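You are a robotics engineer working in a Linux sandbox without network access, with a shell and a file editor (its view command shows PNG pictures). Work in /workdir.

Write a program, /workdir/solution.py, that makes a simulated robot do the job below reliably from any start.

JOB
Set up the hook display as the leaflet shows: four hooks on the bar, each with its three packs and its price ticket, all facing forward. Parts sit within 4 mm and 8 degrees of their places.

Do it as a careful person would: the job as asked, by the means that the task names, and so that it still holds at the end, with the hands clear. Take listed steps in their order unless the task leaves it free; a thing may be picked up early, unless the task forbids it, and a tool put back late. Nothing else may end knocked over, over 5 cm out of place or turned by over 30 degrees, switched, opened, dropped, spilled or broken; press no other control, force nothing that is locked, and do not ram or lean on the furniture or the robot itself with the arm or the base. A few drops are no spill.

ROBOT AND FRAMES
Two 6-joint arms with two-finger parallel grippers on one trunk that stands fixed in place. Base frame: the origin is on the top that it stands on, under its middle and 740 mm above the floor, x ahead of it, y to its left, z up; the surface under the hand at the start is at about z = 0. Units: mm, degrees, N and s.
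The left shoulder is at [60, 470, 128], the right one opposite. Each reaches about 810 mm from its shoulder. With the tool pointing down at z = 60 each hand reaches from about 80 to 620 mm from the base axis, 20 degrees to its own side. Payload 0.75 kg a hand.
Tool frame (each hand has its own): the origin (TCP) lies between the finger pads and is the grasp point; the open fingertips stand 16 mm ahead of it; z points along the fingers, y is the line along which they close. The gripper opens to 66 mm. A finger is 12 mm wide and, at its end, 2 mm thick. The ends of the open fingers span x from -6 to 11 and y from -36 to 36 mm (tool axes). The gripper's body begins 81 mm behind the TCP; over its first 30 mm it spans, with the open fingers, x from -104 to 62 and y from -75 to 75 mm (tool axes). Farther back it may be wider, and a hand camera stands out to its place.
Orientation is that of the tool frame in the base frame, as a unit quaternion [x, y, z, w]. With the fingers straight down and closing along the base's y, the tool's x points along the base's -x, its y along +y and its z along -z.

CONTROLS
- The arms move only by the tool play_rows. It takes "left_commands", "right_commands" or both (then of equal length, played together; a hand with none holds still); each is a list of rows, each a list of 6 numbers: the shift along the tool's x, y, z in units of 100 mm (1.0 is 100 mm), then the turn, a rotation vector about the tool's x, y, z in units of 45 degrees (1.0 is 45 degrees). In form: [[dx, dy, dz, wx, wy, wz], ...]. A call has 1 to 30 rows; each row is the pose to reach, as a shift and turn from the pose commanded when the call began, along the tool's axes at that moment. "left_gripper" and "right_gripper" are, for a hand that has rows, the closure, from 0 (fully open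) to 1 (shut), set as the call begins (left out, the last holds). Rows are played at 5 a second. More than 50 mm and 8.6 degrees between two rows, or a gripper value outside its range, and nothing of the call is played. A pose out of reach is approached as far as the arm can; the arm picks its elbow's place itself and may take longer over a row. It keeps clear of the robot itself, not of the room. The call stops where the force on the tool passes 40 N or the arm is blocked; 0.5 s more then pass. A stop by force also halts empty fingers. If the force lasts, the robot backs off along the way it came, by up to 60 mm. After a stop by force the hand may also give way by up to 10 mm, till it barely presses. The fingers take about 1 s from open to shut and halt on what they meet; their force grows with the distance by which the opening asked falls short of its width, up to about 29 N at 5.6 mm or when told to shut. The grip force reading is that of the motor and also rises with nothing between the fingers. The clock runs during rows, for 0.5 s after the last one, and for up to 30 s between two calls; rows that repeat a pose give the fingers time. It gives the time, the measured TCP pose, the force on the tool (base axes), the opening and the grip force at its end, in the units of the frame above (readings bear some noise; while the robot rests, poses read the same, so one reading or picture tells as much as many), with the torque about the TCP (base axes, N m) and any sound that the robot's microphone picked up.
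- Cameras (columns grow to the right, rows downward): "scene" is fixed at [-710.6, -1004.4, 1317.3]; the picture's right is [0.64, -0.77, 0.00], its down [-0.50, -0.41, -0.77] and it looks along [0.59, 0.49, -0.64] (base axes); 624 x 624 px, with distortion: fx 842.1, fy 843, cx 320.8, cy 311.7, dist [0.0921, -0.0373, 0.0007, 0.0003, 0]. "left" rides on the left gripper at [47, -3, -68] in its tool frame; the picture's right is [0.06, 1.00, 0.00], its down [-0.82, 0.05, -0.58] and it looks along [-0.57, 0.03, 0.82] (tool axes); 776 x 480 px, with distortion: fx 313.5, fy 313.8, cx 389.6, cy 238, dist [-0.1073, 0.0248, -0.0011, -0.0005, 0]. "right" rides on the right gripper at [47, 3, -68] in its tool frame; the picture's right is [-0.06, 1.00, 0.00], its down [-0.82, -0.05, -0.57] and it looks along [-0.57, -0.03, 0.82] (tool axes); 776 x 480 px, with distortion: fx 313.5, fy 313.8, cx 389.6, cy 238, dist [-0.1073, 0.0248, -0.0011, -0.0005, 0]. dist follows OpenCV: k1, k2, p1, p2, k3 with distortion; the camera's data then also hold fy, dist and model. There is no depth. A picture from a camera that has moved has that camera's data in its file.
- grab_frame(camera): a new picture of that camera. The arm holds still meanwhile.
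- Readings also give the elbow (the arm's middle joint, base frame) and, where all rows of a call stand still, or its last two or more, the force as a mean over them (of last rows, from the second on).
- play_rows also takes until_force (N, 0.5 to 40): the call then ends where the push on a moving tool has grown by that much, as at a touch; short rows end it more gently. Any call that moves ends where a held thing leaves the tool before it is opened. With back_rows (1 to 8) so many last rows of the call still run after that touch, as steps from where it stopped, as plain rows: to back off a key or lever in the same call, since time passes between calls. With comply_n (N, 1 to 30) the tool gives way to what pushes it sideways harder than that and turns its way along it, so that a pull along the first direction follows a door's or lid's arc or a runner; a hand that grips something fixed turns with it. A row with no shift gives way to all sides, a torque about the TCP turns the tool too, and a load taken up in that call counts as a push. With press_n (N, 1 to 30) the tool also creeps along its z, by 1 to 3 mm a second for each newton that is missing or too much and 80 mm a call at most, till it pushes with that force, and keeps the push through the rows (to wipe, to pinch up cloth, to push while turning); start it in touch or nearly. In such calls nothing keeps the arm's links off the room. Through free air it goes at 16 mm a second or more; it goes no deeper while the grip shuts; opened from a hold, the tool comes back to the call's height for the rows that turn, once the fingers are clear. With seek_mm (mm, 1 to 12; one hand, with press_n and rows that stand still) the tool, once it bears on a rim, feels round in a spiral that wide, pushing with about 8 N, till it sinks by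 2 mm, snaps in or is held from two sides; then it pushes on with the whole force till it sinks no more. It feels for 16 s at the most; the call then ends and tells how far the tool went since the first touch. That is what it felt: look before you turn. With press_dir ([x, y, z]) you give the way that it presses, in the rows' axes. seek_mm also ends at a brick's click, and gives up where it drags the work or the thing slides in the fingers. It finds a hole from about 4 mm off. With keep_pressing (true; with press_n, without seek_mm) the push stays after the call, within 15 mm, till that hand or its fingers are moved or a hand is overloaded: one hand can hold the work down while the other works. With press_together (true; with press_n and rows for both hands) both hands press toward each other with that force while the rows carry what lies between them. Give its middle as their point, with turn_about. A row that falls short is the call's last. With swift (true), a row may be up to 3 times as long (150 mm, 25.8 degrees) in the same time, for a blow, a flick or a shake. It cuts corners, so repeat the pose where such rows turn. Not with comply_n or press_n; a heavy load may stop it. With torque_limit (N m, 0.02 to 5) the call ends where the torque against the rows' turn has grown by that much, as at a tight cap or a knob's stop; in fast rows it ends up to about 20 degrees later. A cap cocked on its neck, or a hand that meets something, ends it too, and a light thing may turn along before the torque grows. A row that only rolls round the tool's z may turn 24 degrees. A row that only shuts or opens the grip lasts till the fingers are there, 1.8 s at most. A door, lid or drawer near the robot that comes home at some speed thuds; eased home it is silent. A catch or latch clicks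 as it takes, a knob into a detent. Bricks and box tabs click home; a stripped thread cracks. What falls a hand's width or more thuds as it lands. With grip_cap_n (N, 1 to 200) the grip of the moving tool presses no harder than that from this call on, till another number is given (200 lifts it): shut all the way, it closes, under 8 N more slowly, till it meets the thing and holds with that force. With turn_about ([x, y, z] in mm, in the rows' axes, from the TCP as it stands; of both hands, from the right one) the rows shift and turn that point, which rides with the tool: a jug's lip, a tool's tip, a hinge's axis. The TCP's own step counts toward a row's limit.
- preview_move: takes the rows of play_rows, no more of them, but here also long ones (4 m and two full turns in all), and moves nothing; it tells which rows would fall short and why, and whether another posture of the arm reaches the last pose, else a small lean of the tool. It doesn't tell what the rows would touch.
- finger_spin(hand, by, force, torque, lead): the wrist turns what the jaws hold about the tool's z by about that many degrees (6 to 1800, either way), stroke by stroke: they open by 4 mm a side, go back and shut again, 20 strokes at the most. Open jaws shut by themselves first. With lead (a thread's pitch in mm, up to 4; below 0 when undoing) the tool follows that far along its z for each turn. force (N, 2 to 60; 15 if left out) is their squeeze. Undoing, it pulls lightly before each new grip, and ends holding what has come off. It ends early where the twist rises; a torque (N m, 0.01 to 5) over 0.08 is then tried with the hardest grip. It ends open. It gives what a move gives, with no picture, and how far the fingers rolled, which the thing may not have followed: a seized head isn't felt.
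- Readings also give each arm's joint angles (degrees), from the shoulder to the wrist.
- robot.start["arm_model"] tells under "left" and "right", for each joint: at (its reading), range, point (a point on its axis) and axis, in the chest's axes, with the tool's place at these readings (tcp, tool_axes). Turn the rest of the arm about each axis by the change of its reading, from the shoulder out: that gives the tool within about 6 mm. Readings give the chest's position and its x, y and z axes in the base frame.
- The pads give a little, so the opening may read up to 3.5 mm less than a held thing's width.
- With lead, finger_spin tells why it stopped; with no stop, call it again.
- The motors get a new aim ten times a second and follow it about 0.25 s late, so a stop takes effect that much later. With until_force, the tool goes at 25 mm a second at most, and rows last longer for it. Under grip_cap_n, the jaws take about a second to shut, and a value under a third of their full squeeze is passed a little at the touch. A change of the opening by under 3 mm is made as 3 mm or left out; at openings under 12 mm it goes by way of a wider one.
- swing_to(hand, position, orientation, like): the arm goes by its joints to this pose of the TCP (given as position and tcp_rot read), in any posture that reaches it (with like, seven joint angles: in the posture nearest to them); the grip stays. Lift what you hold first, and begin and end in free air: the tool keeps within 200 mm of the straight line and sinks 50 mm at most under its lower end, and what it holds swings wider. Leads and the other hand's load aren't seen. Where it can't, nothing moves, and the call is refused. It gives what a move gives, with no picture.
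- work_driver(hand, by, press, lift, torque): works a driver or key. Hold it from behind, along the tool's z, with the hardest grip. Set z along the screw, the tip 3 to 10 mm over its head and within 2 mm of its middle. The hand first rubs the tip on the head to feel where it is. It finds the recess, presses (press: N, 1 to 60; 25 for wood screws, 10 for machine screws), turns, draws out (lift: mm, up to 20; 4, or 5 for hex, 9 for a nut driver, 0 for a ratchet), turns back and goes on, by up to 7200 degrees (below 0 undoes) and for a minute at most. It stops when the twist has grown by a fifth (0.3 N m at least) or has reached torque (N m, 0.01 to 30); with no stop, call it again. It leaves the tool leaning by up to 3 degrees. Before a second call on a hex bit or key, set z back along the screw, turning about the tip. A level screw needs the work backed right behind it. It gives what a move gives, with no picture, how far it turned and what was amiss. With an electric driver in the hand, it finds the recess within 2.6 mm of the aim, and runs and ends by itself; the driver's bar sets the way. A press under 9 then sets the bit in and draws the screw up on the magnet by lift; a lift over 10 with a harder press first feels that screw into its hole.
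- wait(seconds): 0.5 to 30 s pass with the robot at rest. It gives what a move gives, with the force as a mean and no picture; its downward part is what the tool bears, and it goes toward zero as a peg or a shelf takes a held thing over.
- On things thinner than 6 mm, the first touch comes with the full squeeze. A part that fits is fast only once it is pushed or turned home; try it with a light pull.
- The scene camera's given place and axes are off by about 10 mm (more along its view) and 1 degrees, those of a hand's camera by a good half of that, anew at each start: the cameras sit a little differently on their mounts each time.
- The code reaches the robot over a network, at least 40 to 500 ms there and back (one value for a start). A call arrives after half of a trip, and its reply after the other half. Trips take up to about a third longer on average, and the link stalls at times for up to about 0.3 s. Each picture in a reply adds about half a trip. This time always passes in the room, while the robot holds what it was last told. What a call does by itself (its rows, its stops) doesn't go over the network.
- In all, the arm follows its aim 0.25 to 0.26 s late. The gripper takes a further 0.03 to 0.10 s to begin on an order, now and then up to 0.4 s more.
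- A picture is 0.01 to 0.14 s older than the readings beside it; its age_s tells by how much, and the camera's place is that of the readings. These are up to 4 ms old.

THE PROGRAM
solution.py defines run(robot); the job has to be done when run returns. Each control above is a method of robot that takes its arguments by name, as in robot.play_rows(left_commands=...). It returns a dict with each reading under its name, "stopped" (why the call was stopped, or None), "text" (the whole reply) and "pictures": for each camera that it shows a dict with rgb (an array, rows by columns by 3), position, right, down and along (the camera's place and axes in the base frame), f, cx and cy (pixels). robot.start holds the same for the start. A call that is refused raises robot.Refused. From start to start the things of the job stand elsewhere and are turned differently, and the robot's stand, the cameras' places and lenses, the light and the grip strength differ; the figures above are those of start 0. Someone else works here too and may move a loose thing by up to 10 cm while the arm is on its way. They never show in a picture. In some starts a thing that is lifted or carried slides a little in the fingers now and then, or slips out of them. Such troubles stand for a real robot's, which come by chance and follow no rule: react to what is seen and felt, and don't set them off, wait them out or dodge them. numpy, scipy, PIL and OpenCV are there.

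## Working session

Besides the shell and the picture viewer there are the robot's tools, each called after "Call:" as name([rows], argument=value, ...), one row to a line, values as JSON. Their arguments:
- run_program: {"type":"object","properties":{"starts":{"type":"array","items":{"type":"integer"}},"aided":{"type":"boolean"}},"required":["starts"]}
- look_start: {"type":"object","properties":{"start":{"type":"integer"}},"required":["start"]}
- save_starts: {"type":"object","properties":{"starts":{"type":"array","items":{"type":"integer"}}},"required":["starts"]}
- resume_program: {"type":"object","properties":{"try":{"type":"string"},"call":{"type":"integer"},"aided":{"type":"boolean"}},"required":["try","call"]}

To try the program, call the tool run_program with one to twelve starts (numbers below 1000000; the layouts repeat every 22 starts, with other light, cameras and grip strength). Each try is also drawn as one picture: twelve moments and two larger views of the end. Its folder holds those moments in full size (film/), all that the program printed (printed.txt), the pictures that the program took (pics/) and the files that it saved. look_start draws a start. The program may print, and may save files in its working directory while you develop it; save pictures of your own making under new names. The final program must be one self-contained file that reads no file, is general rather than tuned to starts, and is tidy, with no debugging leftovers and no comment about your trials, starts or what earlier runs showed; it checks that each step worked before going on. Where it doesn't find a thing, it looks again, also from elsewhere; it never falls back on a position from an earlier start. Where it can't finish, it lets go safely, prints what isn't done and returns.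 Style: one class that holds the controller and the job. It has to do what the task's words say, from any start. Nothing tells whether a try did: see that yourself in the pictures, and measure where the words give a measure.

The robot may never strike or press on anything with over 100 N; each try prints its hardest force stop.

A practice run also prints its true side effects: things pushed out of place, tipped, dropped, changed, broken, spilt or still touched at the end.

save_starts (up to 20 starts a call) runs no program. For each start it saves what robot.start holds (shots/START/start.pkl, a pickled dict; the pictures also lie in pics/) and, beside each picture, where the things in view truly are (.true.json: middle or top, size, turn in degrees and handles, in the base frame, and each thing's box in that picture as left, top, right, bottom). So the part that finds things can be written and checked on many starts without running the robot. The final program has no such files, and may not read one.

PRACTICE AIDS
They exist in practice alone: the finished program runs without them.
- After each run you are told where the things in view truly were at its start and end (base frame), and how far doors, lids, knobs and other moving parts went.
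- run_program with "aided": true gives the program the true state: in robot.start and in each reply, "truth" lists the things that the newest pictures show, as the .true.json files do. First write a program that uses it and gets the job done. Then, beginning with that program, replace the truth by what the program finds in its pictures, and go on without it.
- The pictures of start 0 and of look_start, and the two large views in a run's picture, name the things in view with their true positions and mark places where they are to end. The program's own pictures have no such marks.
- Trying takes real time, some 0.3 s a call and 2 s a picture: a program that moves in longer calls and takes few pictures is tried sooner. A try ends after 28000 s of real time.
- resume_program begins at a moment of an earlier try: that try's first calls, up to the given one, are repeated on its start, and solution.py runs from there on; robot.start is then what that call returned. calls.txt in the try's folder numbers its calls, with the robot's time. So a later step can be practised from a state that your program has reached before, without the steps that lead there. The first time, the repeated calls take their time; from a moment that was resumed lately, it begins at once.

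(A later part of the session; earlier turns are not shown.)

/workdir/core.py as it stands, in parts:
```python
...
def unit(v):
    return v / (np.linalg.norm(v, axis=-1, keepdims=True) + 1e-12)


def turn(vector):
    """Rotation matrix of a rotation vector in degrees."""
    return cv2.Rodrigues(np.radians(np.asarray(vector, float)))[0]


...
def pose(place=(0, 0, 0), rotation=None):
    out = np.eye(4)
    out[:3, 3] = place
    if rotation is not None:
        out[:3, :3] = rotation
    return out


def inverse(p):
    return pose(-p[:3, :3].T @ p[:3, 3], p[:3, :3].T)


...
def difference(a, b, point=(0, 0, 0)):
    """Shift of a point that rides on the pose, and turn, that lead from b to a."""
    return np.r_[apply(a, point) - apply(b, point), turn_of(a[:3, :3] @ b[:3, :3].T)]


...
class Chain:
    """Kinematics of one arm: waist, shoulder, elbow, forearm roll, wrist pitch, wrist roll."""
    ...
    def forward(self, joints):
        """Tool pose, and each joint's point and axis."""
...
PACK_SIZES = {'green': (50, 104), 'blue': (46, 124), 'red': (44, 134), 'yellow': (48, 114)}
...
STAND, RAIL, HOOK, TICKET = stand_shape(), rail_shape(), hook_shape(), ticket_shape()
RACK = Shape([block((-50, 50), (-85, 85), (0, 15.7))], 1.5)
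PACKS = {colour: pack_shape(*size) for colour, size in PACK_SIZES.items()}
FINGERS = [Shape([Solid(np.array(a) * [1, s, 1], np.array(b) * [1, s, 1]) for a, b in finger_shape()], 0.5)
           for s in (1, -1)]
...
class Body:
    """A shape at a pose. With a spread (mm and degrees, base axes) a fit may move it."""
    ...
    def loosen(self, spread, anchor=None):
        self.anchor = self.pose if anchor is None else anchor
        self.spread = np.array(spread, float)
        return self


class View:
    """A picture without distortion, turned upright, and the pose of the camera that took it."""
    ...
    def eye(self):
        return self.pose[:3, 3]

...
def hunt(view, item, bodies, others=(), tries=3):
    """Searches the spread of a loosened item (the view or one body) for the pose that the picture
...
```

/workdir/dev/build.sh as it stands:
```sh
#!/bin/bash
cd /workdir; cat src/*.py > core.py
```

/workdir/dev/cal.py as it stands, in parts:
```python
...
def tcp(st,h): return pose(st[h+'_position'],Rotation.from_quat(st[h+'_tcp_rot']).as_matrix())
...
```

```bash
cd /workdir && sed -i "1s#.*#import sys; sys.path.insert(0,'/workdir/dev'); sys.path.insert(0,'/workdir')#" solution.py && dev/build.sh && head -3 solution.py && cat dev/st3.py dev/fing.py dev/cal.py
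```

```text
import sys; sys.path.insert(0,'/workdir/dev'); sys.path.insert(0,'/workdir')
from lib import *
import core
from st import *
P.update(pickle.load(open('tmp/P.pkl','rb')))
P.update(rx=4.9,rz1=70,rz0=40,ry=120,rpy=10,rpx=8,rpz=73,rfx=30,rfy0=114,rfy1=138,qz=185,kx0=-50,kx1=50)
S=make(P);ST.shape=S['stand'];RL.pose=pose([492,372,0]);ST.pose=pose([435,-15,0]);RL.shape=S['rail'];RK.shape=S['rack']
for n,b in TH: b.shape=S[n]
RL.loosen([15,15,.01,.01,.01,.01])
for v in views: hunt(v,v,[ST]+TK+[b for n,b in TH]+[RK],allb)
named=[('stand',ST),('rail',RL)]
sets=[(v,named,allb) for v in views]
sp=[v.spread for v in views]
for v in views: v.spread=None
hunt(views[14],RL,[RL],allb);print(RL.pose[:3,3])
shapefit(make,P,'qz rz1 rz0 ry rpy rpx rpz rfx rfy0 rfy1'.split(),sets,[10,8,6,5,4,3,3,2,2],prior=5);print(RL.pose[:3,3])
pickle.dump([(v.hand,v.read_tcp,v.pose@inverse(v.mount)) for v in views],open('tmp/err.pkl','wb'))
ims=[draw(views[i],[RL,ST],allb,gain=1.6)[250:,100:650] for i in(14,15)]
# hook
hs=[]
for e in L6[10:]:
    h=e['hand'];v=View(e['pic'],True); v.read_tcp=v.pose@inverse(nom[h]); v.pose=v.read_tcp@mount[h]; F2=fingers(e['state'][h+'_gripper_width']);v.riders=[(F2,inverse(mount[h]))]
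    if e['name'] in('h4','h3','o4','o7'): continue
    T=tcp(e['state'],'left')
    G=pose([-5,0,19],np.diag([-1.,1,-1]))@pose([0,0,0],turn(Y*-7))
    if e['name'] in('h0','h1','h2'):
        G=pose([249.5,356,30],turn(Z*113)@turn(Y*-7))
    else: G=T@G
    b=Body(S['hook'],G); b.pivot=np.zeros(3); b.loosen([6,6,6,4,4,4])
    ot=[] if h=='left' else [Body(fingers(29.4),T)]
    print(e['name'],hunt(v,b,[b],[],tries=6),difference(b.pose,G).round(1))
    hs.append((v,[('hook',b)],[]))
shapefit(make,P,'hx hg hz hr sx sy rz rr rb rt rh'.split(),hs,[3,3,2,2,2,2],prior=3)
for v,bs,_ in hs:
    b=bs[0][1];c=v.project(b.middle)[0].astype(int)
    x0=int(np.clip(c[0]-137,0,600));y0=int(np.clip(c[1]-70,0,380))
    ims.append(draw(v,[b],gain=1.5,s=2)[y0*2:y0*2+278,x0*2:x0*2+550])
cv2.imwrite('tmp/a.png',grid(ims,3))
C={h:Chain(st['arm_model'][h],np.array([0,0,128.])) for h in('left','right')}
for e in L[8:20:2]+L6[12:18:2]:
    h=e['hand'];q=np.array(e['state'][h+'_joint angles'])[[0,1,3,4,5,6]];T=tcp(e['state'],h)
    print(h,q,(C[h].joints(T)-q).round(1),difference(C[h].forward(q)[0],T).round(1))
from cal import *
L=pickle.load(open('runs/006_start0/log.pkl','rb'))
ZR=-20
def finger(P,w):
    out=[]
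    for s in(1,-1):
        lo=[(P['xa'],0,P['zt']),(P['xb'],0,P['zt']),(P['xb'],P['t0'],P['zt']),(P['xa'],P['t0'],P['zt'])]
        hi=[(P['Xa'],P['ya'],ZR),(P['Xb'],P['yb'],ZR),(P['Xc'],P['T'],ZR),(P['Xa'],P['T'],ZR)]
        f=lambda q:[(x,s*(y+w/2+P['dw']),z) for x,y,z in q]
        out.append(Solid(f(lo),f(hi)))
    sh=Shape(out,.5)
    sh.real&=(sh.points[:,2]>ZR+1)
    return sh
P=dict(xa=-3.4,xb=6.6,zt=16,t0=1.5,Xa=-16.1,Xb=13.5,Xc=13.6,ya=3.5,yb=3.8,T=17.6,dw=0)
def coarse(v,b):
    pts,px,n=v.rim(b,gap=6)
    g=np.log(cv2.GaussianBlur(v.rgb.astype(np.float32).mean(2),(0,0),1.2)+10)
    r=np.arange(-16,16.1,1.)
    sh=np.array(list(itertools.product(r,r,r[::2])))@v.pose[:3,:3].T
    q=v.project(pts[None]+sh[:,None])[0]
    sc=(np.clip(v.read(g,q+3*n)-v.read(g,q-3*n),-.5,.6)-np.clip(v.read(g,q-4*n)-np.log(60),0,1)).mean(1)
    b.pose=shifted(b.pose,sh[sc.argmax()])

sets=[];W={}
for s in range(24):
    st=pickle.load(open(f'shots/{s}/start.pkl','rb'))
    for h in('left','right'):
        v=View(st['pictures'][h],True); v.pose=inverse(tcp(st,h))@v.pose; v.name=(s,h)
        if 0: print(s,h,v.pose[:3,3].round(1),turn_of(v.pose).round(1),v.f,st['pictures'][h]['cx'],st[h+'_gripper_width'])
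        b=Body(finger(P,66),np.eye(4)); b.pivot=v.eye; b.loosen([5,5,5,.5,.5,.5]); coarse(v,b)
        sets.append((v,[(66,b)],[])); W[66]=66
        if s==0:
            for e in L[:10]:
                if e['hand']==h and e['name'][-2:]!='_1':
                    v2=View(e['pic'],True); v2.pose=v.pose; w=e['state'][h+'_gripper_width']; W[w]=w; v2.name=e['name']
                    sets.append((v2,[(w,b)],[]))
make=lambda P:{w:finger(P,w) for w in W}
shapefit(make,P,[],sets,[4,4,3])
shapefit(make,P,[k for k in P if k!='t0'],sets,[4,3,3,2,2,2])
shapefit(make,P,[k for k in P],sets,[3,2,2,2])
D=np.array([difference(bs[0][1].pose,np.eye(4),v.eye) for v,bs,_ in sets if type(v.name)==tuple])
print(D.mean(0).round(2),D.std(0).round(2)); print(D[:6].round(1)); print(sorted(round(v.support(bs[0][1])[0],2) for v,bs,_ in sets))
S=make(P);ims=[]
for v,bs,_ in sets[1:5:2]+sets[6:9:2]+sets[12:16]:
    bs[0][1].shape=S[bs[0][0]]
    ims.append(draw(v,[bs[0][1]],gain=2)[60:400,50:850])
cv2.imwrite('tmp/a.png',grid(ims[2:],2))
import sys; sys.path.insert(0,'/workdir')
from core import *
import pickle
def draw(view,bodies,others=(),im=None,s=1,gain=1.0):
    if im is None:
        im=np.clip(255*(view.rgb[:,:,::-1]/255.)**(1/gain),0,255).astype(np.uint8)
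        im=cv2.resize(im,None,fx=s,fy=s,interpolation=cv2.INTER_CUBIC)
    for b in bodies:
        idx,out=view.edges(b,list(bodies)+list(others),3)
        if not len(idx): continue
        _,px,n=view.trace(b,idx); off,st=view.search(px,n,2.)
        for p,o,t in zip(px,off,st):
            c=(0,255,0) if abs(o)<1.2 and t>.3 else (255,0,255)
            q=((p+.5)*s-.5)
            if s>1.5: cv2.circle(im,(int(round(q[0])),int(round(q[1]))),1,c,-1)
            else: im[int(round(q[1])):int(round(q[1]))+2,int(round(q[0])):int(round(q[0]))+1]=c
    return im
def grid(ims,cols):
    h=max(i.shape[0] for i in ims); w=max(i.shape[1] for i in ims)
    ims=[cv2.copyMakeBorder(i,0,h-i.shape[0],0,w-i.shape[1],cv2.BORDER_CONSTANT) for i in ims]
    while len(ims)%cols: ims.append(ims[0]*0)
    return np.vstack([np.hstack(ims[i:i+cols]) for i in range(0,len(ims),cols)])
def tcp(st,h): return pose(st[h+'_position'],Rotation.from_quat(st[h+'_tcp_rot']).as_matrix())
def shapefit(make,P,free,sets,reaches,prior=3.):
    """make(P)->dict name->Shape. sets: list of (view,[ (name,Body) ],others). Joint GN on params, loose views and loose bodies."""
    P0=dict(P)
    for reach in reaches:
        S=make(P); dS=[]
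        for k in free:
            Q=dict(P);Q[k]+=1e-3; S2=make(Q)
            dS.append({n:((S2[n].points-S[n].points)/1e-3 if S2[n].points.shape==S[n].points.shape else S[n].points*0) for n in S})
        loose=[]
        for v,bs,ot in sets:
            for n,b in bs: b.shape=S[n]
            for it in [v]+[b for n,b in bs]:
                if it.spread is not None and not any(it is l for l in loose): loose.append(it)
        slot={id(it):slice(len(free)+6*k,len(free)+6*k+6) for k,it in enumerate(loose)}
        N=len(free)+6*len(loose);H=np.zeros((N,N));g=np.zeros(N)
        for i,k in enumerate(free): H[i,i]=prior**-2; g[i]=(P0[k]-P[k])/prior**2
        for it in loose:
            k=slot[id(it)];H[k,k]=np.diag(it.spread**-2.);g[k]=difference(it.anchor,it.pose,it.pivot)/it.spread**2
        tot=[]
        for v,bs,ot in sets:
            for n,b in bs: b.shape=S[n]
            for n,b in bs:
                idx,out=v.edges(b,[x for _,x in bs]+list(ot),2)
                if len(idx)<3: continue
                pts,px,nr=v.trace(b,idx);off,st=v.search(px,nr,reach);dep=v.project(pts)[1]
                w=st/(1+(off/(.4*reach))**2)**2/(.5*reach)**2; tot+=list(off[st>.5])
                sl=np.c_[nr,-((px-v.centre)*nr).sum(1)/v.f]@v.pose[:3,:3].T*(v.f/dep)[:,None]
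                rows=[(slot[id(it)],sg*np.c_[sl,np.radians(np.cross(pts-apply(it.pose,it.pivot),sl))]) for it,sg in((v,-1),(b,1)) if it.spread is not None]
                if free: rows.append((slice(0,len(free)),np.array([(d[n][idx]@b.pose[:3,:3].T*sl).sum(1) for d in dS]).T))
                for k,a in rows:
                    g[k]+=a.T@(w*off)
                    for j,c in rows: H[k,j]+=a.T@(w[:,None]*c)
        x=np.linalg.solve(H,g)
        for i,k in enumerate(free): P[k]+=x[i]
        for it in loose: it.pose=nudged(it.pose,x[slot[id(it)]],apply(it.pose,it.pivot))
    sd=np.sqrt(np.diag(np.linalg.inv(H)))
    print('med',np.median(np.abs(tot)).round(2),', '.join(f'{k}={P[k]:.2f}({sd[i]:.2f})' for i,k in enumerate(free)))
    S=make(P)
    for v,bs,ot in sets:
        for n,b in bs: b.shape=S[n]
```

Call:
run_program(starts=[0,4,10], aided=true)

```text
start 0: the program ran to its end; ended at 220 s after 174 calls; force stops 0; side effects: none; picture: runs/008_start0/film.png
truly, at the start (base frame, mm): display hook middle [604.0, 237.0, 23.0], turned -105.0 degrees; green price ticket middle [412.0, -428.0, 27.0], turned -90.0 degrees; scourer pack middle [70.0, -324.0, 52.0], turned -51.0 degrees; scourer pack middle [161.0, -34.0, 52.0], turned -92.0 degrees; scourer pack middle [202.0, -127.0, 52.0], turned 69.0 degrees; display hook middle [269.0, 310.0, 23.0], turned 23.0 degrees; blue price ticket middle [412.0, -332.0, 27.0], turned -90.0 degrees; rim block pack middle [361.0, 434.0, 62.0], turned 140.0 degrees; rim block pack middle [339.0, 0.0, 62.0], turned 133.0 degrees; rim block pack middle [259.0, 432.0, 62.0], turned 94.0 degrees; display hook middle [77.0, 172.0, 23.0], turned -74.0 degrees; red price ticket middle [468.0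, -428.0, 27.0], turned -90.0 degrees; lint sheet pack middle [248.0, -274.0, 67.0], turned -112.0 degrees; lint sheet pack middle [153.0, 322.0, 67.0], turned -76.0 degrees; lint sheet pack middle [425.0, 407.0, 67.0], turned 55.0 degrees; display hook middle [302.0, 99.0, 23.0], turned 38.0 degrees
truly, at the end (base frame, mm): display hook middle [604.0, 237.0, 23.0], turned -105.0 degrees; green price ticket middle [412.0, -428.0, 27.0], turned -90.0 degrees; scourer pack middle [70.0, -324.0, 52.0], turned -51.0 degrees; scourer pack middle [161.0, -34.0, 52.0], turned -92.0 degrees; scourer pack middle [202.0, -127.0, 52.0], turned 69.0 degrees; display hook middle [269.0, 310.0, 23.0], turned 23.0 degrees; blue price ticket middle [412.0, -332.0, 27.0], turned -90.0 degrees; rim block pack middle [361.0, 434.0, 62.0], turned 140.0 degrees; rim block pack middle [339.0, 0.0, 62.0], turned 133.0 degrees; rim block pack middle [259.0, 432.0, 62.0], turned 94.0 degrees; display hook middle [77.0, 172.0, 23.0], turned -74.0 degrees; red price ticket middle [468.0, -428.0, 27.0], turned -90.0 degrees; lint sheet pack middle [153.0, 322.0, 67.0], turned -76.0 degrees; lint sheet pack middle [425.0, 407.0, 67.0], turned 55.0 degrees; display hook middle [302.0, 99.0, 23.0], turned 38.0 degrees; yellow price ticket middle [468.0, -332.0, 27.0], turned -90.0 degrees

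start 4: the program ran to its end; ended at 180 s after 174 calls; force stops 0; side effects: none; picture: runs/008_start4/film.png
truly, at the start (base frame, mm): display hook middle [429.0, 436.0, 23.0], turned 68.0 degrees; green price ticket middle [362.0, -478.0, 27.0], turned -90.0 degrees; scourer pack middle [317.0, -372.0, 52.0], turned -114.0 degrees; scourer pack middle [263.0, 303.0, 52.0], turned 105.0 degrees; scourer pack middle [215.0, -72.0, 52.0], turned -27.0 degrees; display hook middle [445.0, 343.0, 23.0], turned 79.0 degrees; blue price ticket middle [362.0, -382.0, 27.0], turned -90.0 degrees; rim block pack middle [315.0, -110.0, 62.0], turned -111.0 degrees; rim block pack middle [236.0, -609.0, 62.0], turned 103.0 degrees; rim block pack middle [204.0, 381.0, 62.0], turned -30.0 degrees; display hook middle [522.0, 241.0, 15.0], turned 78.0 degrees; red price ticket middle [418.0, -478.0, 27.0], turned -90.0 degrees; lint sheet pack middle [312.0, -193.0, 67.0], turned 122.0 degrees; lint sheet pack middle [184.0, 252.0, 67.0], turned 84.0 degrees; lint sheet pack middle [80.0, 253.0, 67.0], turned 121.0 degrees; display hook middle [596.0, -88.0, 23.0], turned 158.0 degrees
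truly, at the end (base frame, mm): display hook middle [429.0, 436.0, 23.0], turned 68.0 degrees; green price ticket middle [362.0, -478.0, 27.0], turned -90.0 degrees; scourer pack middle [317.0, -372.0, 52.0], turned -114.0 degrees; scourer pack middle [263.0, 303.0, 52.0], turned 105.0 degrees; scourer pack middle [215.0, -72.0, 52.0], turned -27.0 degrees; display hook middle [445.0, 343.0, 23.0], turned 79.0 degrees; blue price ticket middle [362.0, -382.0, 27.0], turned -90.0 degrees; rim block pack middle [315.0, -110.0, 62.0], turned -111.0 degrees; rim block pack middle [236.0, -609.0, 62.0], turned 103.0 degrees; rim block pack middle [204.0, 381.0, 62.0], turned -30.0 degrees; display hook middle [522.0, 241.0, 15.0], turned 78.0 degrees; red price ticket middle [418.0, -478.0, 27.0], turned -90.0 degrees; lint sheet pack middle [312.0, -193.0, 67.0], turned 122.0 degrees; lint sheet pack middle [184.0, 252.0, 67.0], turned 84.0 degrees; lint sheet pack middle [80.0, 253.0, 67.0], turned 121.0 degrees; display hook middle [596.0, -88.0, 23.0], turned 158.0 degrees
short left [470.13128215 103.37985351 271.68550359] [  3.3  -1.1 -13.9]

start 10: the program ran to its end; ended at 195 s after 174 calls; force stops 0; side effects: none; picture: runs/008_start10/film.png
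truly, at the start (base frame, mm): display hook middle [191.0, 504.0, 23.0], turned -144.0 degrees; green price ticket middle [412.0, -328.0, 27.0], turned -90.0 degrees; scourer pack middle [89.0, -218.0, 52.0], turned -26.0 degrees; scourer pack middle [374.0, 515.0, 52.0], turned 35.0 degrees; scourer pack middle [314.0, -39.0, 52.0], turned -16.0 degrees; display hook middle [516.0, 467.0, 23.0], turned -22.0 degrees; blue price ticket middle [412.0, -232.0, 27.0], turned -90.0 degrees; rim block pack middle [331.0, 417.0, 62.0], turned 172.0 degrees; rim block pack middle [389.0, 59.0, 62.0], turned -70.0 degrees; rim block pack middle [522.0, 663.0, 62.0], turned 149.0 degrees; display hook middle [345.0, 637.0, 23.0], turned -115.0 degrees; red price ticket middle [468.0, -328.0, 27.0], turned -90.0 degrees; lint sheet pack middle [149.0, 12.0, 67.0], turned 101.0 degrees; lint sheet pack middle [243.0, 132.0, 67.0], turned -160.0 degrees; lint sheet pack middle [551.0, 294.0, 67.0], turned 52.0 degrees; display hook middle [562.0, 182.0, 23.0], turned -49.0 degrees
truly, at the end (base frame, mm): display hook middle [191.0, 504.0, 23.0], turned -144.0 degrees; green price ticket middle [412.0, -328.0, 27.0], turned -90.0 degrees; scourer pack middle [89.0, -218.0, 52.0], turned -26.0 degrees; scourer pack middle [374.0, 515.0, 52.0], turned 35.0 degrees; scourer pack middle [314.0, -39.0, 52.0], turned -16.0 degrees; display hook middle [516.0, 467.0, 23.0], turned -22.0 degrees; blue price ticket middle [412.0, -232.0, 27.0], turned -90.0 degrees; rim block pack middle [331.0, 417.0, 62.0], turned 172.0 degrees; rim block pack middle [389.0, 59.0, 62.0], turned -70.0 degrees; rim block pack middle [522.0, 663.0, 62.0], turned 149.0 degrees; display hook middle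 [345.0, 637.0, 23.0], turned -115.0 degrees; red price ticket middle [468.0, -328.0, 27.0], turned -90.0 degrees; lint sheet pack middle [149.0, 12.0, 67.0], turned 101.0 degrees; lint sheet pack middle [243.0, 132.0, 67.0], turned -160.0 degrees; lint sheet pack middle [551.0, 294.0, 67.0], turned 52.0 degrees; display hook middle [562.0, 182.0, 23.0], turned -49.0 degrees
short right [375. -50. 250.] [  2.    1.9 -14.2]
short right [376. -50. 250.] [  0.9   1.8 -14.2]
short right [377. -50. 250.] [ -0.1   1.8 -14.2]
short right [378. -50. 250.] [ -1.2   1.8 -14.3]
short right [375. -50. 250.] [  3.3   1.6 -11.7]
short right [373. -50. 250.] [  4.1   1.2 -13.8]
short right [371. -50. 250.] [  3.8   2.3 -14.1]
short right [371. -49. 250.] [  3.8   1.3 -14.1]
short right [371. -48. 250.] [  3.1   0.2 -14.2]
short right [371. -47. 250.] [  2.7  -0.9 -13.9]
short right [371. -50. 250.] [  1.7   3.9 -12.8]
short right [371. -52. 250.] [  0.5   4.  -14.2]
short right [371. -54. 250.] [ -0.4   4.3 -13.8]
short right [371. -54. 251.] [ -0.7   3.8 -14.9]
short right [371. -54. 252.] [ -0.8   3.3 -16.3]
short right [371. -54. 253.] [ -0.9   3.2 -15.9]
short right [371. -54. 254.] [ -1.1   3.  -14.9]
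short right [371. -54. 256.] [ -1.    2.7 -14.4]
short right [371. -54. 255.] [ -1.    2.8 -13.4]
short right [371. -54. 254.] [ -1.    2.8 -12.4]
short right [371. -54. 250.] [ -0.3   4.7 -12.5]
short right [371. -54. 248.] [ -0.1   5.  -12.2]
short right [371. -54. 246.] [  0.    5.2 -12.6]
```

```bash
cd /workdir && cat > dev/an1.py <<'EOF'
from cal import *
np.set_printoptions(suppress=True,linewidth=200,precision=2)
out={}
for s in (0,4,10):
    st=pickle.load(open(f'runs/008_start{s}/start.pkl','rb')); L=pickle.load(open(f'runs/008_start{s}/log.pkl','rb'))
    g=[t for t in st['truth'] if t['name']=='green price ticket'][0]['centre']
    S=np.array([g[0]+23,g[1]+413,0.])
    ST=Body(STAND,pose(S)); RL=Body(RAIL,pose(S+[50,385,0])); RK=Body(RACK,pose(S+[5,-365,0]))
    TH=[]
    names={'scourer pack':'green','rim block pack':'blue','lint sheet pack':'red','drain stick pack':'yellow'}
    for t in st['truth']:
        if t['name'] in names:
            c=names[t['name']];h=PACK_SIZES[c][1]
            if abs(t['centre'][2]-h/2)<1: TH.append(Body(PACKS[c],pose([t['centre'][0],t['centre'][1],h-32.3],turn(Z*(t['yaw']+90 if 'yaw' in t else t['turn']+90)))))
    for h in('left','right'):
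        E=[e for e in L if e['hand']==h]
        e=E[0];v=View(e['pic'],True);T=tcp(e['state'],h);nom=inverse(T)@v.pose
        v.pose=nom;v.loosen([6,6,6,.4,.4,.4]);w=e['state'][h+'_gripper_width']
        F=[Body(FINGERS[0],pose([0,w/2,0])),Body(FINGERS[1],pose([0,-w/2,0]))]
        sup=hunt(v,v,F);mount=v.pose
        print(s,h,'mount',round(sup,2),difference(mount,nom),np.sqrt(np.diag(v.doubt)))
        rows=[]
        for e in E[1:]:
            T=tcp(e['state'],h);q=np.array(e['state'][h+'_joint angles'])[[0,1,3,4,5,6]];C=pose(*e['cmd'])
            if e['pic'] is None: rows.append((q,C,T,None,None,0));continue
            v=View(e['pic'],True);v.pose=v.pose@inverse(nom)@mount
            v.riders=[(b.shape,inverse(mount)@b.pose) for b in F]
            v.pivot=inverse(mount)[:3,3]
            v.loosen([7,7,7,3,3,3]);sup=hunt(v,v,[ST]+TH,[RL,RK]);A=v.pose@inverse(mount)
            rows.append((q,C,T,A,v.doubt,sup))
            print('  ',q.round(0),'err',difference(A,T),'read-cmd',difference(T,C),round(sup,2),np.sqrt(np.diag(v.doubt))[:3].max().round(1))
        out[s,h]=(st['arm_model'][h],rows,mount,nom)
pickle.dump(out,open('tmp/an1.pkl','wb'))
EOF
python -c "
import pickle;st=pickle.load(open('runs/008_start0/start.pkl','rb'));print(st['truth'][0]);print(st.keys())"; time python dev/an1.py > tmp/an1.txt; head -55 tmp/an1.txt
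```

```text
{'name': 'display hook', 'centre': [604.0, 237.0, 23.0], 'size': [30.0, 117.0, 46.0], 'yaw': -105.0, 'tilt': 0, 'foot_top_z': [0.0, 46.0]}
dict_keys(['stopped', 'text', 't', 'left_position', 'left_tcp_rot', 'left_contact_force', 'left_wrist_torque', 'left_gripper_width', 'left_gripper_force', 'left_joint angles', 'left_elbow', 'right_position', 'right_tcp_rot', 'right_contact_force', 'right_wrist_torque', 'right_gripper_width', 'right_gripper_force', 'right_joint angles', 'right_elbow', 'chest position', 'chest axes', 'truth', 'pictures', 'arm_model'])
0 left mount 1.0 [ 1.97 -0.41  2.47  0.03  0.15 -0.45] [0.16 0.4  0.17 0.2  0.15 0.13]
   [ 12. -13. 101.   2.  82. -47.] err [-0.66 -2.49  1.15 -3.07 -1.49  2.22] read-cmd [-4.36 -0.9  -2.53 -1.41  0.26  0.1 ] 0.78 0.4
   [ 22.  -9.  93.   1.  95. -54.] err [-1.38 -3.51 -0.18 -3.33 -1.    1.92] read-cmd [-1.9   2.21 -3.61 -0.84  0.1   0.53] 0.8 0.2
   [ 31.  19.  59.   1.  92. -55.] err [-0.63 -3.06  2.   -3.58 -0.68  1.67] read-cmd [ 0.54  4.22 -2.14 -0.46  0.66  0.42] 0.8 0.2
   [ 41.  17.  66.   1.  64. -45.] err [-2.09 -0.94  5.25 -3.88  0.22  1.77] read-cmd [ 2.37  0.92 -9.99  0.37  1.02  0.06] 0.84 0.2
   [ 32.   1.  90.   1.  56. -90.] err [-2.26  0.85  4.7  -3.77 -0.28  2.09] read-cmd [-0.52  0.26 -5.83 -0.52  0.96  0.13] 0.82 0.2
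   [ 17. -13. 100.   1.  64. -90.] err [-1.39 -0.77  2.82 -3.8  -1.19  2.06] read-cmd [ 0.02  0.44 -3.31 -0.6   0.57 -0.05] 0.84 0.4
   [ 39.  -8.  93.   1.  66. -65.] err [-3.77 -2.27  4.08 -3.81 -0.04  2.  ] read-cmd [-0.92  4.91 -2.82 -0.12  0.25 -0.35] 0.81 0.2
   [ 20.   5.  79.   1.  89. -58.] err [-0.6  -1.58  1.24 -3.07 -1.2   2.22] read-cmd [-2.78  2.78 -3.64 -0.89  0.51 -0.66] 0.87 0.3
   [ 31. -39. 113.   2.  89. -10.] err [-4.94 -6.34  1.39 -3.51 -0.35  1.65] read-cmd [ 1.54  3.9   0.53 -1.18 -0.1  -0.27] 0.85 0.3
   [58. -2. 89.  0. 60. 38.] err [-6.85 -4.96  3.8  -3.6   1.48  1.81] read-cmd [-1.88  5.2  -2.16  0.36  0.13 -0.17] 0.87 0.2
   [ 55. -16.  98.   0.  77.  -1.] err [-8.36 -5.76  1.75 -3.2   1.15  1.69] read-cmd [-0.39 -3.67 -3.21 -0.7   0.15  0.15] 0.85 0.3
   [ 53. -41. 117.   0.  73.  18.] err [-8.55 -5.4   1.47 -3.7   1.11  1.4 ] read-cmd [-3.12 -2.32  0.75 -0.35  0.02 -0.63] 0.83 0.3
   [ 38. -37. 118.   1.  87. -31.] err [-4.75 -5.67 -0.51 -3.28  0.32  1.51] read-cmd [-2.78 -2.21  2.25 -1.56 -0.53  0.21] 0.85 0.2
   [ 39.   4.  78.   0.  70. -50.] err [-2.48 -2.63  5.2  -3.88 -0.18  1.68] read-cmd [-7.39  4.96 -4.4  -0.2   0.65  0.23] 0.8 0.2
   [43. -5. 91.  0. 85.  4.] err [-5.23 -4.75  0.2  -3.56  0.46  2.04] read-cmd [ 2.05  1.59 -2.3  -0.32 -0.05 -0.12] 0.86 0.2
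   [63. 14. 70.  0. 73. 66.] err [-6.78 -6.05  2.01 -3.44  1.46  1.79] read-cmd [-2.27  5.1  -1.08  0.43 -0.02 -0.41] 0.89 0.3
   [ 56.  13.  74. -20.  80.  57.] err [-7.09 -4.73 -2.32 -3.76  0.85  0.83] read-cmd [ 1.6  -1.3  -6.1   0.43  0.76 -0.37] 0.86 0.2
   [ 56.  13.  74. -20.  81.  57.] err [-7.13 -4.65 -2.01 -3.77  0.79  0.81] read-cmd [-3.7  -0.7  -4.7   0.39  0.76 -0.15] 0.86 0.2
   [ 56.  13.  74. -20.  80.  57.] err [-6.86 -4.85 -2.27 -3.66  0.92  0.8 ] read-cmd [ 0.4  -0.5  -5.6   0.25  0.65 -0.06] 0.86 0.2
   [ 56.  12.  74. -20.  80.  57.] err [-6.89 -4.87 -2.32 -3.65  0.72  0.83] read-cmd [ 1.7   0.5  -6.5   0.34  0.87  0.07] 0.87 0.2
   [ 56.  12.  74. -20.  80.  58.] err [-6.92 -4.95 -2.12 -3.7   0.87  0.86] read-cmd [ 2.5   0.2  -5.5   0.22  0.65  0.05] 0.87 0.2
   [ 57.  12.  74. -21.  80.  58.] err [-7.04 -5.14 -2.21 -3.7   0.85  0.85] read-cmd [ 2.4  -0.6  -5.1   0.22  0.65  0.05] 0.85 0.2
   [ 57.  11.  76. -21.  80.  58.] err [-7.19 -4.84 -2.35 -3.75  0.9   0.71] read-cmd [-0.7  -2.   -4.8   0.31  0.65  0.19] 0.83 0.2
   [ 57.  11.  76. -21.  80.  58.] err [-7.11 -5.22 -2.39 -3.66  0.85  0.79] read-cmd [-0.5   2.   -3.3   0.09  0.63  0.14] 0.84 0.2
   [ 57.  11.  75. -21.  80.  58.] err [-7.25 -5.   -2.1  -3.7   0.9   0.85] read-cmd [ 0.3   2.5  -1.1  -0.14  0.4   0.09] 0.86 0.2
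   [ 57.  12.  74. -21.  81.  58.] err [-6.92 -5.04 -2.46 -3.7   0.89  0.79] read-cmd [-0.2   2.3  -0.2  -0.14  0.4   0.09] 0.86 0.2
   [ 57.  12.  74. -21.  81.  58.] err [-7.03 -4.96 -2.38 -3.67  0.93  0.83] read-cmd [ 0.3   3.3  -1.1  -0.14  0.4   0.09] 0.86 0.2
   [ 57.  12.  73. -21.  82.  58.] err [-7.29 -4.99 -2.   -3.75  0.85  0.75] read-cmd [-1.    3.   -2.3   0.04  0.51  0.36] 0.87 0.2
   [ 57.  12.  73. -21.  82.  58.] err [-6.94 -5.12 -2.11 -3.7   0.9   0.7 ] read-cmd [-0.6   2.    2.1  -0.3   0.29  0.29] 0.87 0.2
   [ 57.  12.  74. -21.  81.  58.] err [-7.13 -4.88 -2.12 -3.72  0.83  0.72] read-cmd [-0.2   1.2   2.4  -0.39  0.29  0.15] 0.86 0.2
   [ 57.  12.  74. -21.  81.  58.] err [-6.99 -4.91 -2.22 -3.68  0.88  0.74] read-cmd [-0.3   1.3   2.1  -0.39  0.29  0.15] 0.87 0.2
   [ 57.  12.  74. -21.  80.  58.] err [-7.17 -4.9  -2.16 -3.76  0.9   0.72] read-cmd [-0.2   1.3   1.2  -0.27  0.29  0.17] 0.85 0.2
0 right mount 1.0 [-8.1  -4.12  6.44  0.21  0.36  0.45] [0.12 0.3  0.13 0.17 0.12 0.09]
   [59. -8. 93. -0. 79. 12.] err [ 1.43 -3.48 -0.58 -1.13  0.72 -1.45] read-cmd [ 2.48 -6.26 -1.75 -0.13 -0.15 -0.64] 0.87 0.3
   [ 19.  -8.  90.   0.  83. -62.] err [ 1.19 -1.79 -0.58 -0.71  0.78 -1.4 ] read-cmd [-5.45 -1.44 -3.76  0.39  0.76 -0.32] 0.82 0.2
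   [ 42. -19. 101.   0.  72. -39.] err [ 1.57 -4.13 -1.86 -0.64  0.79 -1.45] read-cmd [ 0.7  -2.85  0.86 -0.18  0.34  0.18] 0.88 0.3
   [ 28.  12.  63.   1.  88. -87.] err [ 1.71 -3.53 -0.94 -0.91  0.65 -1.7 ] read-cmd [-1.74 -1.93 -0.87  0.29  0.66 -0.21] 0.84 0.2
   [ 59. -18. 105.  -0.  76.  37.] err [ 1.86 -3.33 -1.14 -0.8   0.52 -1.51] read-cmd [ 0.95  2.72  0.79 -0.43 -0.15  0.07] 0.84 0.1
   [ 12. -25. 107.   0.  81. -78.] err [ 1.1  -2.56 -1.22 -0.54  0.94 -1.31] read-cmd [-4.03  0.06 -1.69  0.38  0.63 -0.4 ] 0.8 0.3
   [ 51. -13.  98.  -0.  61.  16.] err [-0.   -3.02 -0.98 -0.6   0.86 -1.48] read-cmd [-1.63 -4.16 -2.25 -0.53  0.15  0.18] 0.78 0.3
   [ 39.  33.  32.   0. 102. -69.] err [ 1.28 -2.92  0.48 -0.98  0.49 -1.66] read-cmd [-0.59  1.51 -1.28  0.06  0.49 -0.15] 0.83 0.1
   [ 36.  41.  21.   0. 118. -97.] err [ 0.78 -3.39  1.15 -1.26  0.19 -1.73] read-cmd [-0.06  4.33  0.29 -0.09  0.49 -0.26] 0.78 0.1
   [ 11. -34. 117.   1.  76. -85.] err [-0.02 -3.17 -1.48 -0.43  0.95 -1.38] read-cmd [-0.76  1.67 -0.32  0.67  0.31  0.11] 0.85 0.3
   [ 26.  29.  41.   0. 109. -97.] err [ 2.18 -2.39  1.07 -1.15  0.5  -1.55] read-cmd [ 2.33 -2.56 -1.45 -0.    0.61 -0.52] 0.87 0.2
   [47. 14. 65.  0. 94.  2.] err [ 0.8  -3.54 -0.21 -1.18  0.34 -1.94] read-cmd [ 3.55  2.02 -6.44 -0.58  0.56  0.44] 0.89 0.1
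   [ 43.   3.  81.  -0.  67. -48.] err [ 1.01 -2.81 -2.39 -0.6   0.66 -1.23] read-cmd [ 0.96  2.62 -6.64 -0.61  0.68 -0.13] 0.78 0.2
   [ 29.  15.  64.   1.  92. -89.] err [ 1.44 -3.2  -0.39 -1.17  0.67 -1.52] read-cmd [-1.55  0.4  -1.12  0.44  0.53 -0.38] 0.82 0.2
   [ 22. -46. 120.   0.  87. -59.] err [-0.26 -3.48 -2.79 -0.62  0.81 -1.62] read-cmd [ 0.12  1.86  0.1   0.52 -0.51  0.7 ] 0.81 0.3
   [ 20. -32. 116.   0.  92. -49.] err [ 0.3  -2.96 -1.41 -0.97  0.88 -1.63] read-cmd [-4.58  0.39 -3.69  0.27  0.14  0.54] 0.81 0.2
   [ 54.   8.  80. -20.  78.  56.] err [ 0.72 -2.14 -0.09 -0.29  0.14 -1.72] read-cmd [ 1.2   1.1  -4.   -0.58  0.4  -0.01] 0.94 0.3
   [ 54.   8.  80. -20.  78.  56.] err [ 0.69 -2.3  -0.1  -0.38  0.09 -1.69] read-cmd [-3.6   1.1  -2.8  -0.36  0.29  0.04] 0.92 0.3
   [ 54.   8.  80. -20.  78.  56.] err [ 0.74 -2.32 -0.16 -0.32  0.12 -1.69] read-cmd [ 0.3   1.   -2.8  -0.47  0.29  0.01] 0.93 0.3
   [ 54.   8.  80. -20.  78.  56.] err [ 0.78 -2.35 -0.14 -0.28  0.1  -1.71] read-cmd [ 2.3   1.1  -2.8  -0.47  0.29  0.01] 0.93 0.3
   [ 54.   8.  81. -20.  78.  56.] err [ 0.88 -2.38 -0.13 -0.35  0.13 -1.69] read-cmd [ 3.2   0.5  -5.7  -0.7   0.51 -0.04] 0.95 0.3
real	0m35.521s
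user	1m5.317s
sys	0m0.922s
```

```bash
cd /workdir && cat > dev/an2.py <<'EOF'
from cal import *
np.set_printoptions(suppress=True,linewidth=200,precision=2)
out=pickle.load(open('tmp/an1.pkl','rb'))
def design(ch,q,T,which):
    _,P,A=ch.forward(q); p=T[:3,3]
    J=np.vstack([np.radians(np.cross(A,p-P)).T,A.T])
    cols=[];sp=[]
    if 'off' in which: cols+=list(J.T);sp+=[2]*6
    if 'sag' in which:
        c=(P[4]+p)/2
        for j in (1,2,3,4):
            tq=np.cross(c-P[j],-Z)@A[j]/400
            if j==1: tq+=np.cross((P[2]+P[4])/2-P[j],-Z)@A[j]/400+.5*np.cross((P[2]+P[1])/2-P[j],-Z)@A[j]/400
            if j==2: tq+=np.cross((P[2]+P[4])/2-P[j],-Z)@A[j]/400
            cols.append(J[:,j]*tq);sp.append(1 if j<3 else 3)
    if 'base' in which:
        for e in np.eye(3): cols.append(np.r_[e,0,0,0]);sp.append(4)
        for e in np.eye(3): cols.append(np.r_[np.radians(np.cross(e,p-P[0])),e]);sp.append(1)
    if 'tool' in which:
        for e in T[:3,:3].T: cols.append(np.r_[e,0,0,0]);sp.append(3)
        for e in T[:3,:3].T: cols.append(np.r_[0,0,0,e]);sp.append(1)
    if 'const' in which:
        for e in np.eye(6): cols.append(e);sp.append(3)
    if 'gain' in which:
        for j in range(6): cols.append(J[:,j]*q[j]/100);sp.append(1)
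    if 'link' in which:
        for a,b in((1,2),(2,4)): cols.append(np.r_[unit(P[b]-P[a]),0,0,0]);sp.append(2)
    return np.array(cols).T,np.array(sp,float)
W=np.array([1,1,1,4,4,4.])/0.5
for which in (['off'],['off','tool'],['off','tool','const'],['off','sag','tool'],['off','sag','tool','base'],['off','sag','tool','const'],['off','sag','tool','base','const','gain','link']):
    print(which)
    for k,(m,rows,mount,nom) in out.items():
        ch=Chain(m,np.array([0,0,128.]))
        R=[r for r in rows if r[3] is not None][:17]; R=[r for r in R if r[5]>.6]
        D=[design(ch,r[0],r[2],which) for r in R];sp=D[0][1];y=np.array([difference(r[3],r[2]) for r in R])
        A=np.array([d[0] for d in D])
        def sol(ix):
            a=(A[ix]*W[:,None]).reshape(-1,len(sp));return np.linalg.solve(a.T@a+np.diag(sp**-2),a.T@(y[ix]*W).ravel())
        x=sol(np.arange(len(R)))
        loo=np.array([y[i]-A[i]@sol(np.delete(np.arange(len(R)),i)) for i in range(len(R))])
        print('  ',k,len(R),'raw',y.std(0),'loo',np.sqrt((loo**2).mean(0)), x if len(which) in(3,4) and 'sag' in which and 'base' not in which else '')
EOF
python dev/an2.py
```

```text
['off']
   (0, 'left') 17 raw [2.71 2.08 2.05 0.26 0.93 0.33] loo [2.14 2.59 1.81 0.15 0.25 0.15] 
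   (0, 'right') 17 raw [0.68 0.56 1.05 0.29 0.24 0.17] loo [1.23 0.73 1.41 0.16 0.21 0.14] 
   (4, 'left') 17 raw [1.1  0.73 0.74 0.8  0.87 0.39] loo [0.97 1.18 0.74 0.15 0.15 0.13] 
   (4, 'right') 17 raw [1.4  1.19 1.1  0.45 0.65 0.32] loo [1.52 1.89 2.19 0.15 0.24 0.15] 
   (10, 'left') 17 raw [0.91 1.27 1.   0.27 0.42 0.15] loo [0.84 1.71 0.94 0.23 0.17 0.14] 
   (10, 'right') 17 raw [1.52 2.28 1.55 0.3  0.93 0.38] loo [1.02 1.07 1.79 0.17 0.18 0.14] 
['off', 'tool']
   (0, 'left') 17 raw [2.71 2.08 2.05 0.26 0.93 0.33] loo [1.04 1.44 1.42 0.16 0.24 0.14] 
   (0, 'right') 17 raw [0.68 0.56 1.05 0.29 0.24 0.17] loo [0.85 0.79 1.28 0.13 0.12 0.18] 
   (4, 'left') 17 raw [1.1  0.73 0.74 0.8  0.87 0.39] loo [0.59 0.97 0.9  0.14 0.14 0.14] 
   (4, 'right') 17 raw [1.4  1.19 1.1  0.45 0.65 0.32] loo [1.13 1.26 1.9  0.18 0.16 0.2 ] 
   (10, 'left') 17 raw [0.91 1.27 1.   0.27 0.42 0.15] loo [0.58 0.91 0.93 0.12 0.13 0.15] 
   (10, 'right') 17 raw [1.52 2.28 1.55 0.3  0.93 0.38] loo [0.92 1.02 1.52 0.12 0.13 0.18] 
['off', 'tool', 'const']
   (0, 'left') 17 raw [2.71 2.08 2.05 0.26 0.93 0.33] loo [0.74 0.82 0.91 0.19 0.19 0.12] 
   (0, 'right') 17 raw [0.68 0.56 1.05 0.29 0.24 0.17] loo [0.76 0.45 0.58 0.1  0.13 0.16] 
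   (4, 'left') 17 raw [1.1  0.73 0.74 0.8  0.87 0.39] loo [0.75 0.93 0.91 0.13 0.11 0.13] 
   (4, 'right') 17 raw [1.4  1.19 1.1  0.45 0.65 0.32] loo [0.79 0.85 0.8  0.07 0.15 0.16] 
   (10, 'left') 17 raw [0.91 1.27 1.   0.27 0.42 0.15] loo [0.41 0.86 0.67 0.09 0.12 0.15] 
   (10, 'right') 17 raw [1.52 2.28 1.55 0.3  0.93 0.38] loo [0.88 0.67 0.9  0.09 0.13 0.14] 
['off', 'sag', 'tool']
   (0, 'left') 17 raw [2.71 2.08 2.05 0.26 0.93 0.33] loo [1.04 1.5  1.26 0.21 0.23 0.13] [-0.39 -0.89  2.86  2.39 -2.81  1.41  0.07 -1.17 -0.81 -1.21  3.41 -1.57 -3.81 -0.06  0.05 -0.37]
   (0, 'right') 17 raw [0.68 0.56 1.05 0.29 0.24 0.17] loo [0.86 0.69 0.98 0.13 0.14 0.18] [-0.04  0.6   0.09 -0.64  0.47  1.11 -0.2   0.   -0.23 -1.2   0.49 -0.64 -2.15 -0.1   0.22  0.33]
   (4, 'left') 17 raw [1.1  0.73 0.74 0.8  0.87 0.39] loo [0.63 1.   0.92 0.14 0.13 0.14] [-0.31 -0.05 -0.35  0.72  0.06 -4.93 -0.02  0.4  -0.25 -1.76  1.36  0.75 -0.16  0.06  0.03  1.2 ]
   (4, 'right') 17 raw [1.4  1.19 1.1  0.45 0.65 0.32] loo [1.31 1.11 1.2  0.15 0.2  0.22] [-0.33  1.48 -1.56 -0.53  2.07 -1.58 -0.26  0.83 -2.08 -3.01  0.01 -1.96 -3.43 -0.1   0.04 -0.45]
   (10, 'left') 17 raw [0.91 1.27 1.   0.27 0.42 0.15] loo [0.62 0.9  0.81 0.13 0.14 0.15] [-0.12 -0.62  1.18  0.78 -0.97  0.58  0.13 -0.59 -1.02 -0.7   1.7  -0.4  -1.19  0.13  0.23 -0.18]
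   (10, 'right') 17 raw [1.52 2.28 1.55 0.3  0.93 0.38] loo [0.93 0.86 1.11 0.13 0.14 0.18] [ 1.13  1.21 -2.26 -3.52  0.93 -0.34 -0.15  1.66 -1.47 -3.86 -0.81 -0.62 -2.88  0.07  0.24 -0.23]
['off', 'sag', 'tool', 'base']
   (0, 'left') 17 raw [2.71 2.08 2.05 0.26 0.93 0.33] loo [0.67 0.83 0.75 0.16 0.16 0.12] 
   (0, 'right') 17 raw [0.68 0.56 1.05 0.29 0.24 0.17] loo [0.8  0.48 0.68 0.08 0.12 0.17] 
   (4, 'left') 17 raw [1.1  0.73 0.74 0.8  0.87 0.39] loo [0.71 0.95 0.85 0.13 0.11 0.13] 
   (4, 'right') 17 raw [1.4  1.19 1.1  0.45 0.65 0.32] loo [0.85 0.85 0.88 0.07 0.14 0.16] 
   (10, 'left') 17 raw [0.91 1.27 1.   0.27 0.42 0.15] loo [0.43 0.79 0.53 0.1  0.12 0.15] 
   (10, 'right') 17 raw [1.52 2.28 1.55 0.3  0.93 0.38] loo [0.91 0.68 0.48 0.09 0.13 0.14] 
['off', 'sag', 'tool', 'const']
   (0, 'left') 17 raw [2.71 2.08 2.05 0.26 0.93 0.33] loo [0.78 0.87 0.88 0.18 0.15 0.12] [-0.79  0.15  1.2   2.54 -2.96  0.79 -0.15 -0.44 -0.54 -0.2   1.87  0.13 -1.33  0.02  0.05 -0.21 -7.24  1.72  1.53 -0.    0.07  0.39]
   (0, 'right') 17 raw [0.68 0.56 1.05 0.29 0.24 0.17] loo [0.79 0.46 0.64 0.1  0.13 0.16] [ 0.25 -0.14 -0.05 -0.5   0.89  1.34 -0.03  0.06  0.64 -0.82  1.19  0.62 -1.31 -0.07  0.09  0.33  4.55 -0.18 -2.19 -0.37  0.07 -0.11]
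   (4, 'left') 17 raw [1.1  0.73 0.74 0.8  0.87 0.39] loo [0.75 0.95 0.92 0.14 0.13 0.13] [-0.14 -0.08 -0.18  0.48 -0.06 -4.94  0.    0.29 -0.73 -0.95  1.2   0.39  0.8  -0.07  0.13  1.17  0.23  0.81  1.19 -0.29  0.25  0.07]
   (4, 'right') 17 raw [1.4  1.19 1.1  0.45 0.65 0.32] loo [0.82 0.83 0.83 0.06 0.15 0.16] [ 0.19  0.21 -1.22 -0.67  2.87 -1.13  0.01  0.39 -0.71 -1.48  1.22 -0.11 -0.44  0.1   0.04 -0.33  6.34  1.07 -2.47 -0.18  0.31  0.1 ]
   (10, 'left') 17 raw [0.91 1.27 1.   0.27 0.42 0.15] loo [0.39 0.87 0.7  0.1  0.13 0.16] [-0.03 -0.28  0.39  0.41 -0.79  0.51  0.06 -0.39 -0.48 -0.12  1.15 -0.49 -0.15 -0.01  0.2  -0.12 -1.88  0.99 -0.84 -0.32  0.41  0.15]
   (10, 'right') 17 raw [1.52 2.28 1.55 0.3  0.93 0.38] loo [0.88 0.69 0.86 0.09 0.14 0.14] [ 1.16  0.52 -1.68 -3.48  1.52 -0.41 -0.02  1.02 -0.58 -2.26  0.89 -0.16 -1.13  0.06  0.11 -0.1   2.93  2.85 -1.64 -0.18 -0.05  0.01]
['off', 'sag', 'tool', 'base', 'const', 'gain', 'link']
   (0, 'left') 17 raw [2.71 2.08 2.05 0.26 0.93 0.33] loo [0.52 0.78 0.67 0.17 0.12 0.12] 
   (0, 'right') 17 raw [0.68 0.56 1.05 0.29 0.24 0.17] loo [0.69 0.56 0.63 0.09 0.11 0.15] 
   (4, 'left') 17 raw [1.1  0.73 0.74 0.8  0.87 0.39] loo [0.56 0.89 0.78 0.16 0.11 0.15] 
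   (4, 'right') 17 raw [1.4  1.19 1.1  0.45 0.65 0.32] loo [0.78 0.83 0.89 0.07 0.13 0.14] 
   (10, 'left') 17 raw [0.91 1.27 1.   0.27 0.42 0.15] loo [0.47 0.74 0.55 0.11 0.14 0.14] 
   (10, 'right') 17 raw [1.52 2.28 1.55 0.3  0.93 0.38] loo [0.93 0.63 0.45 0.12 0.13 0.13] 
```

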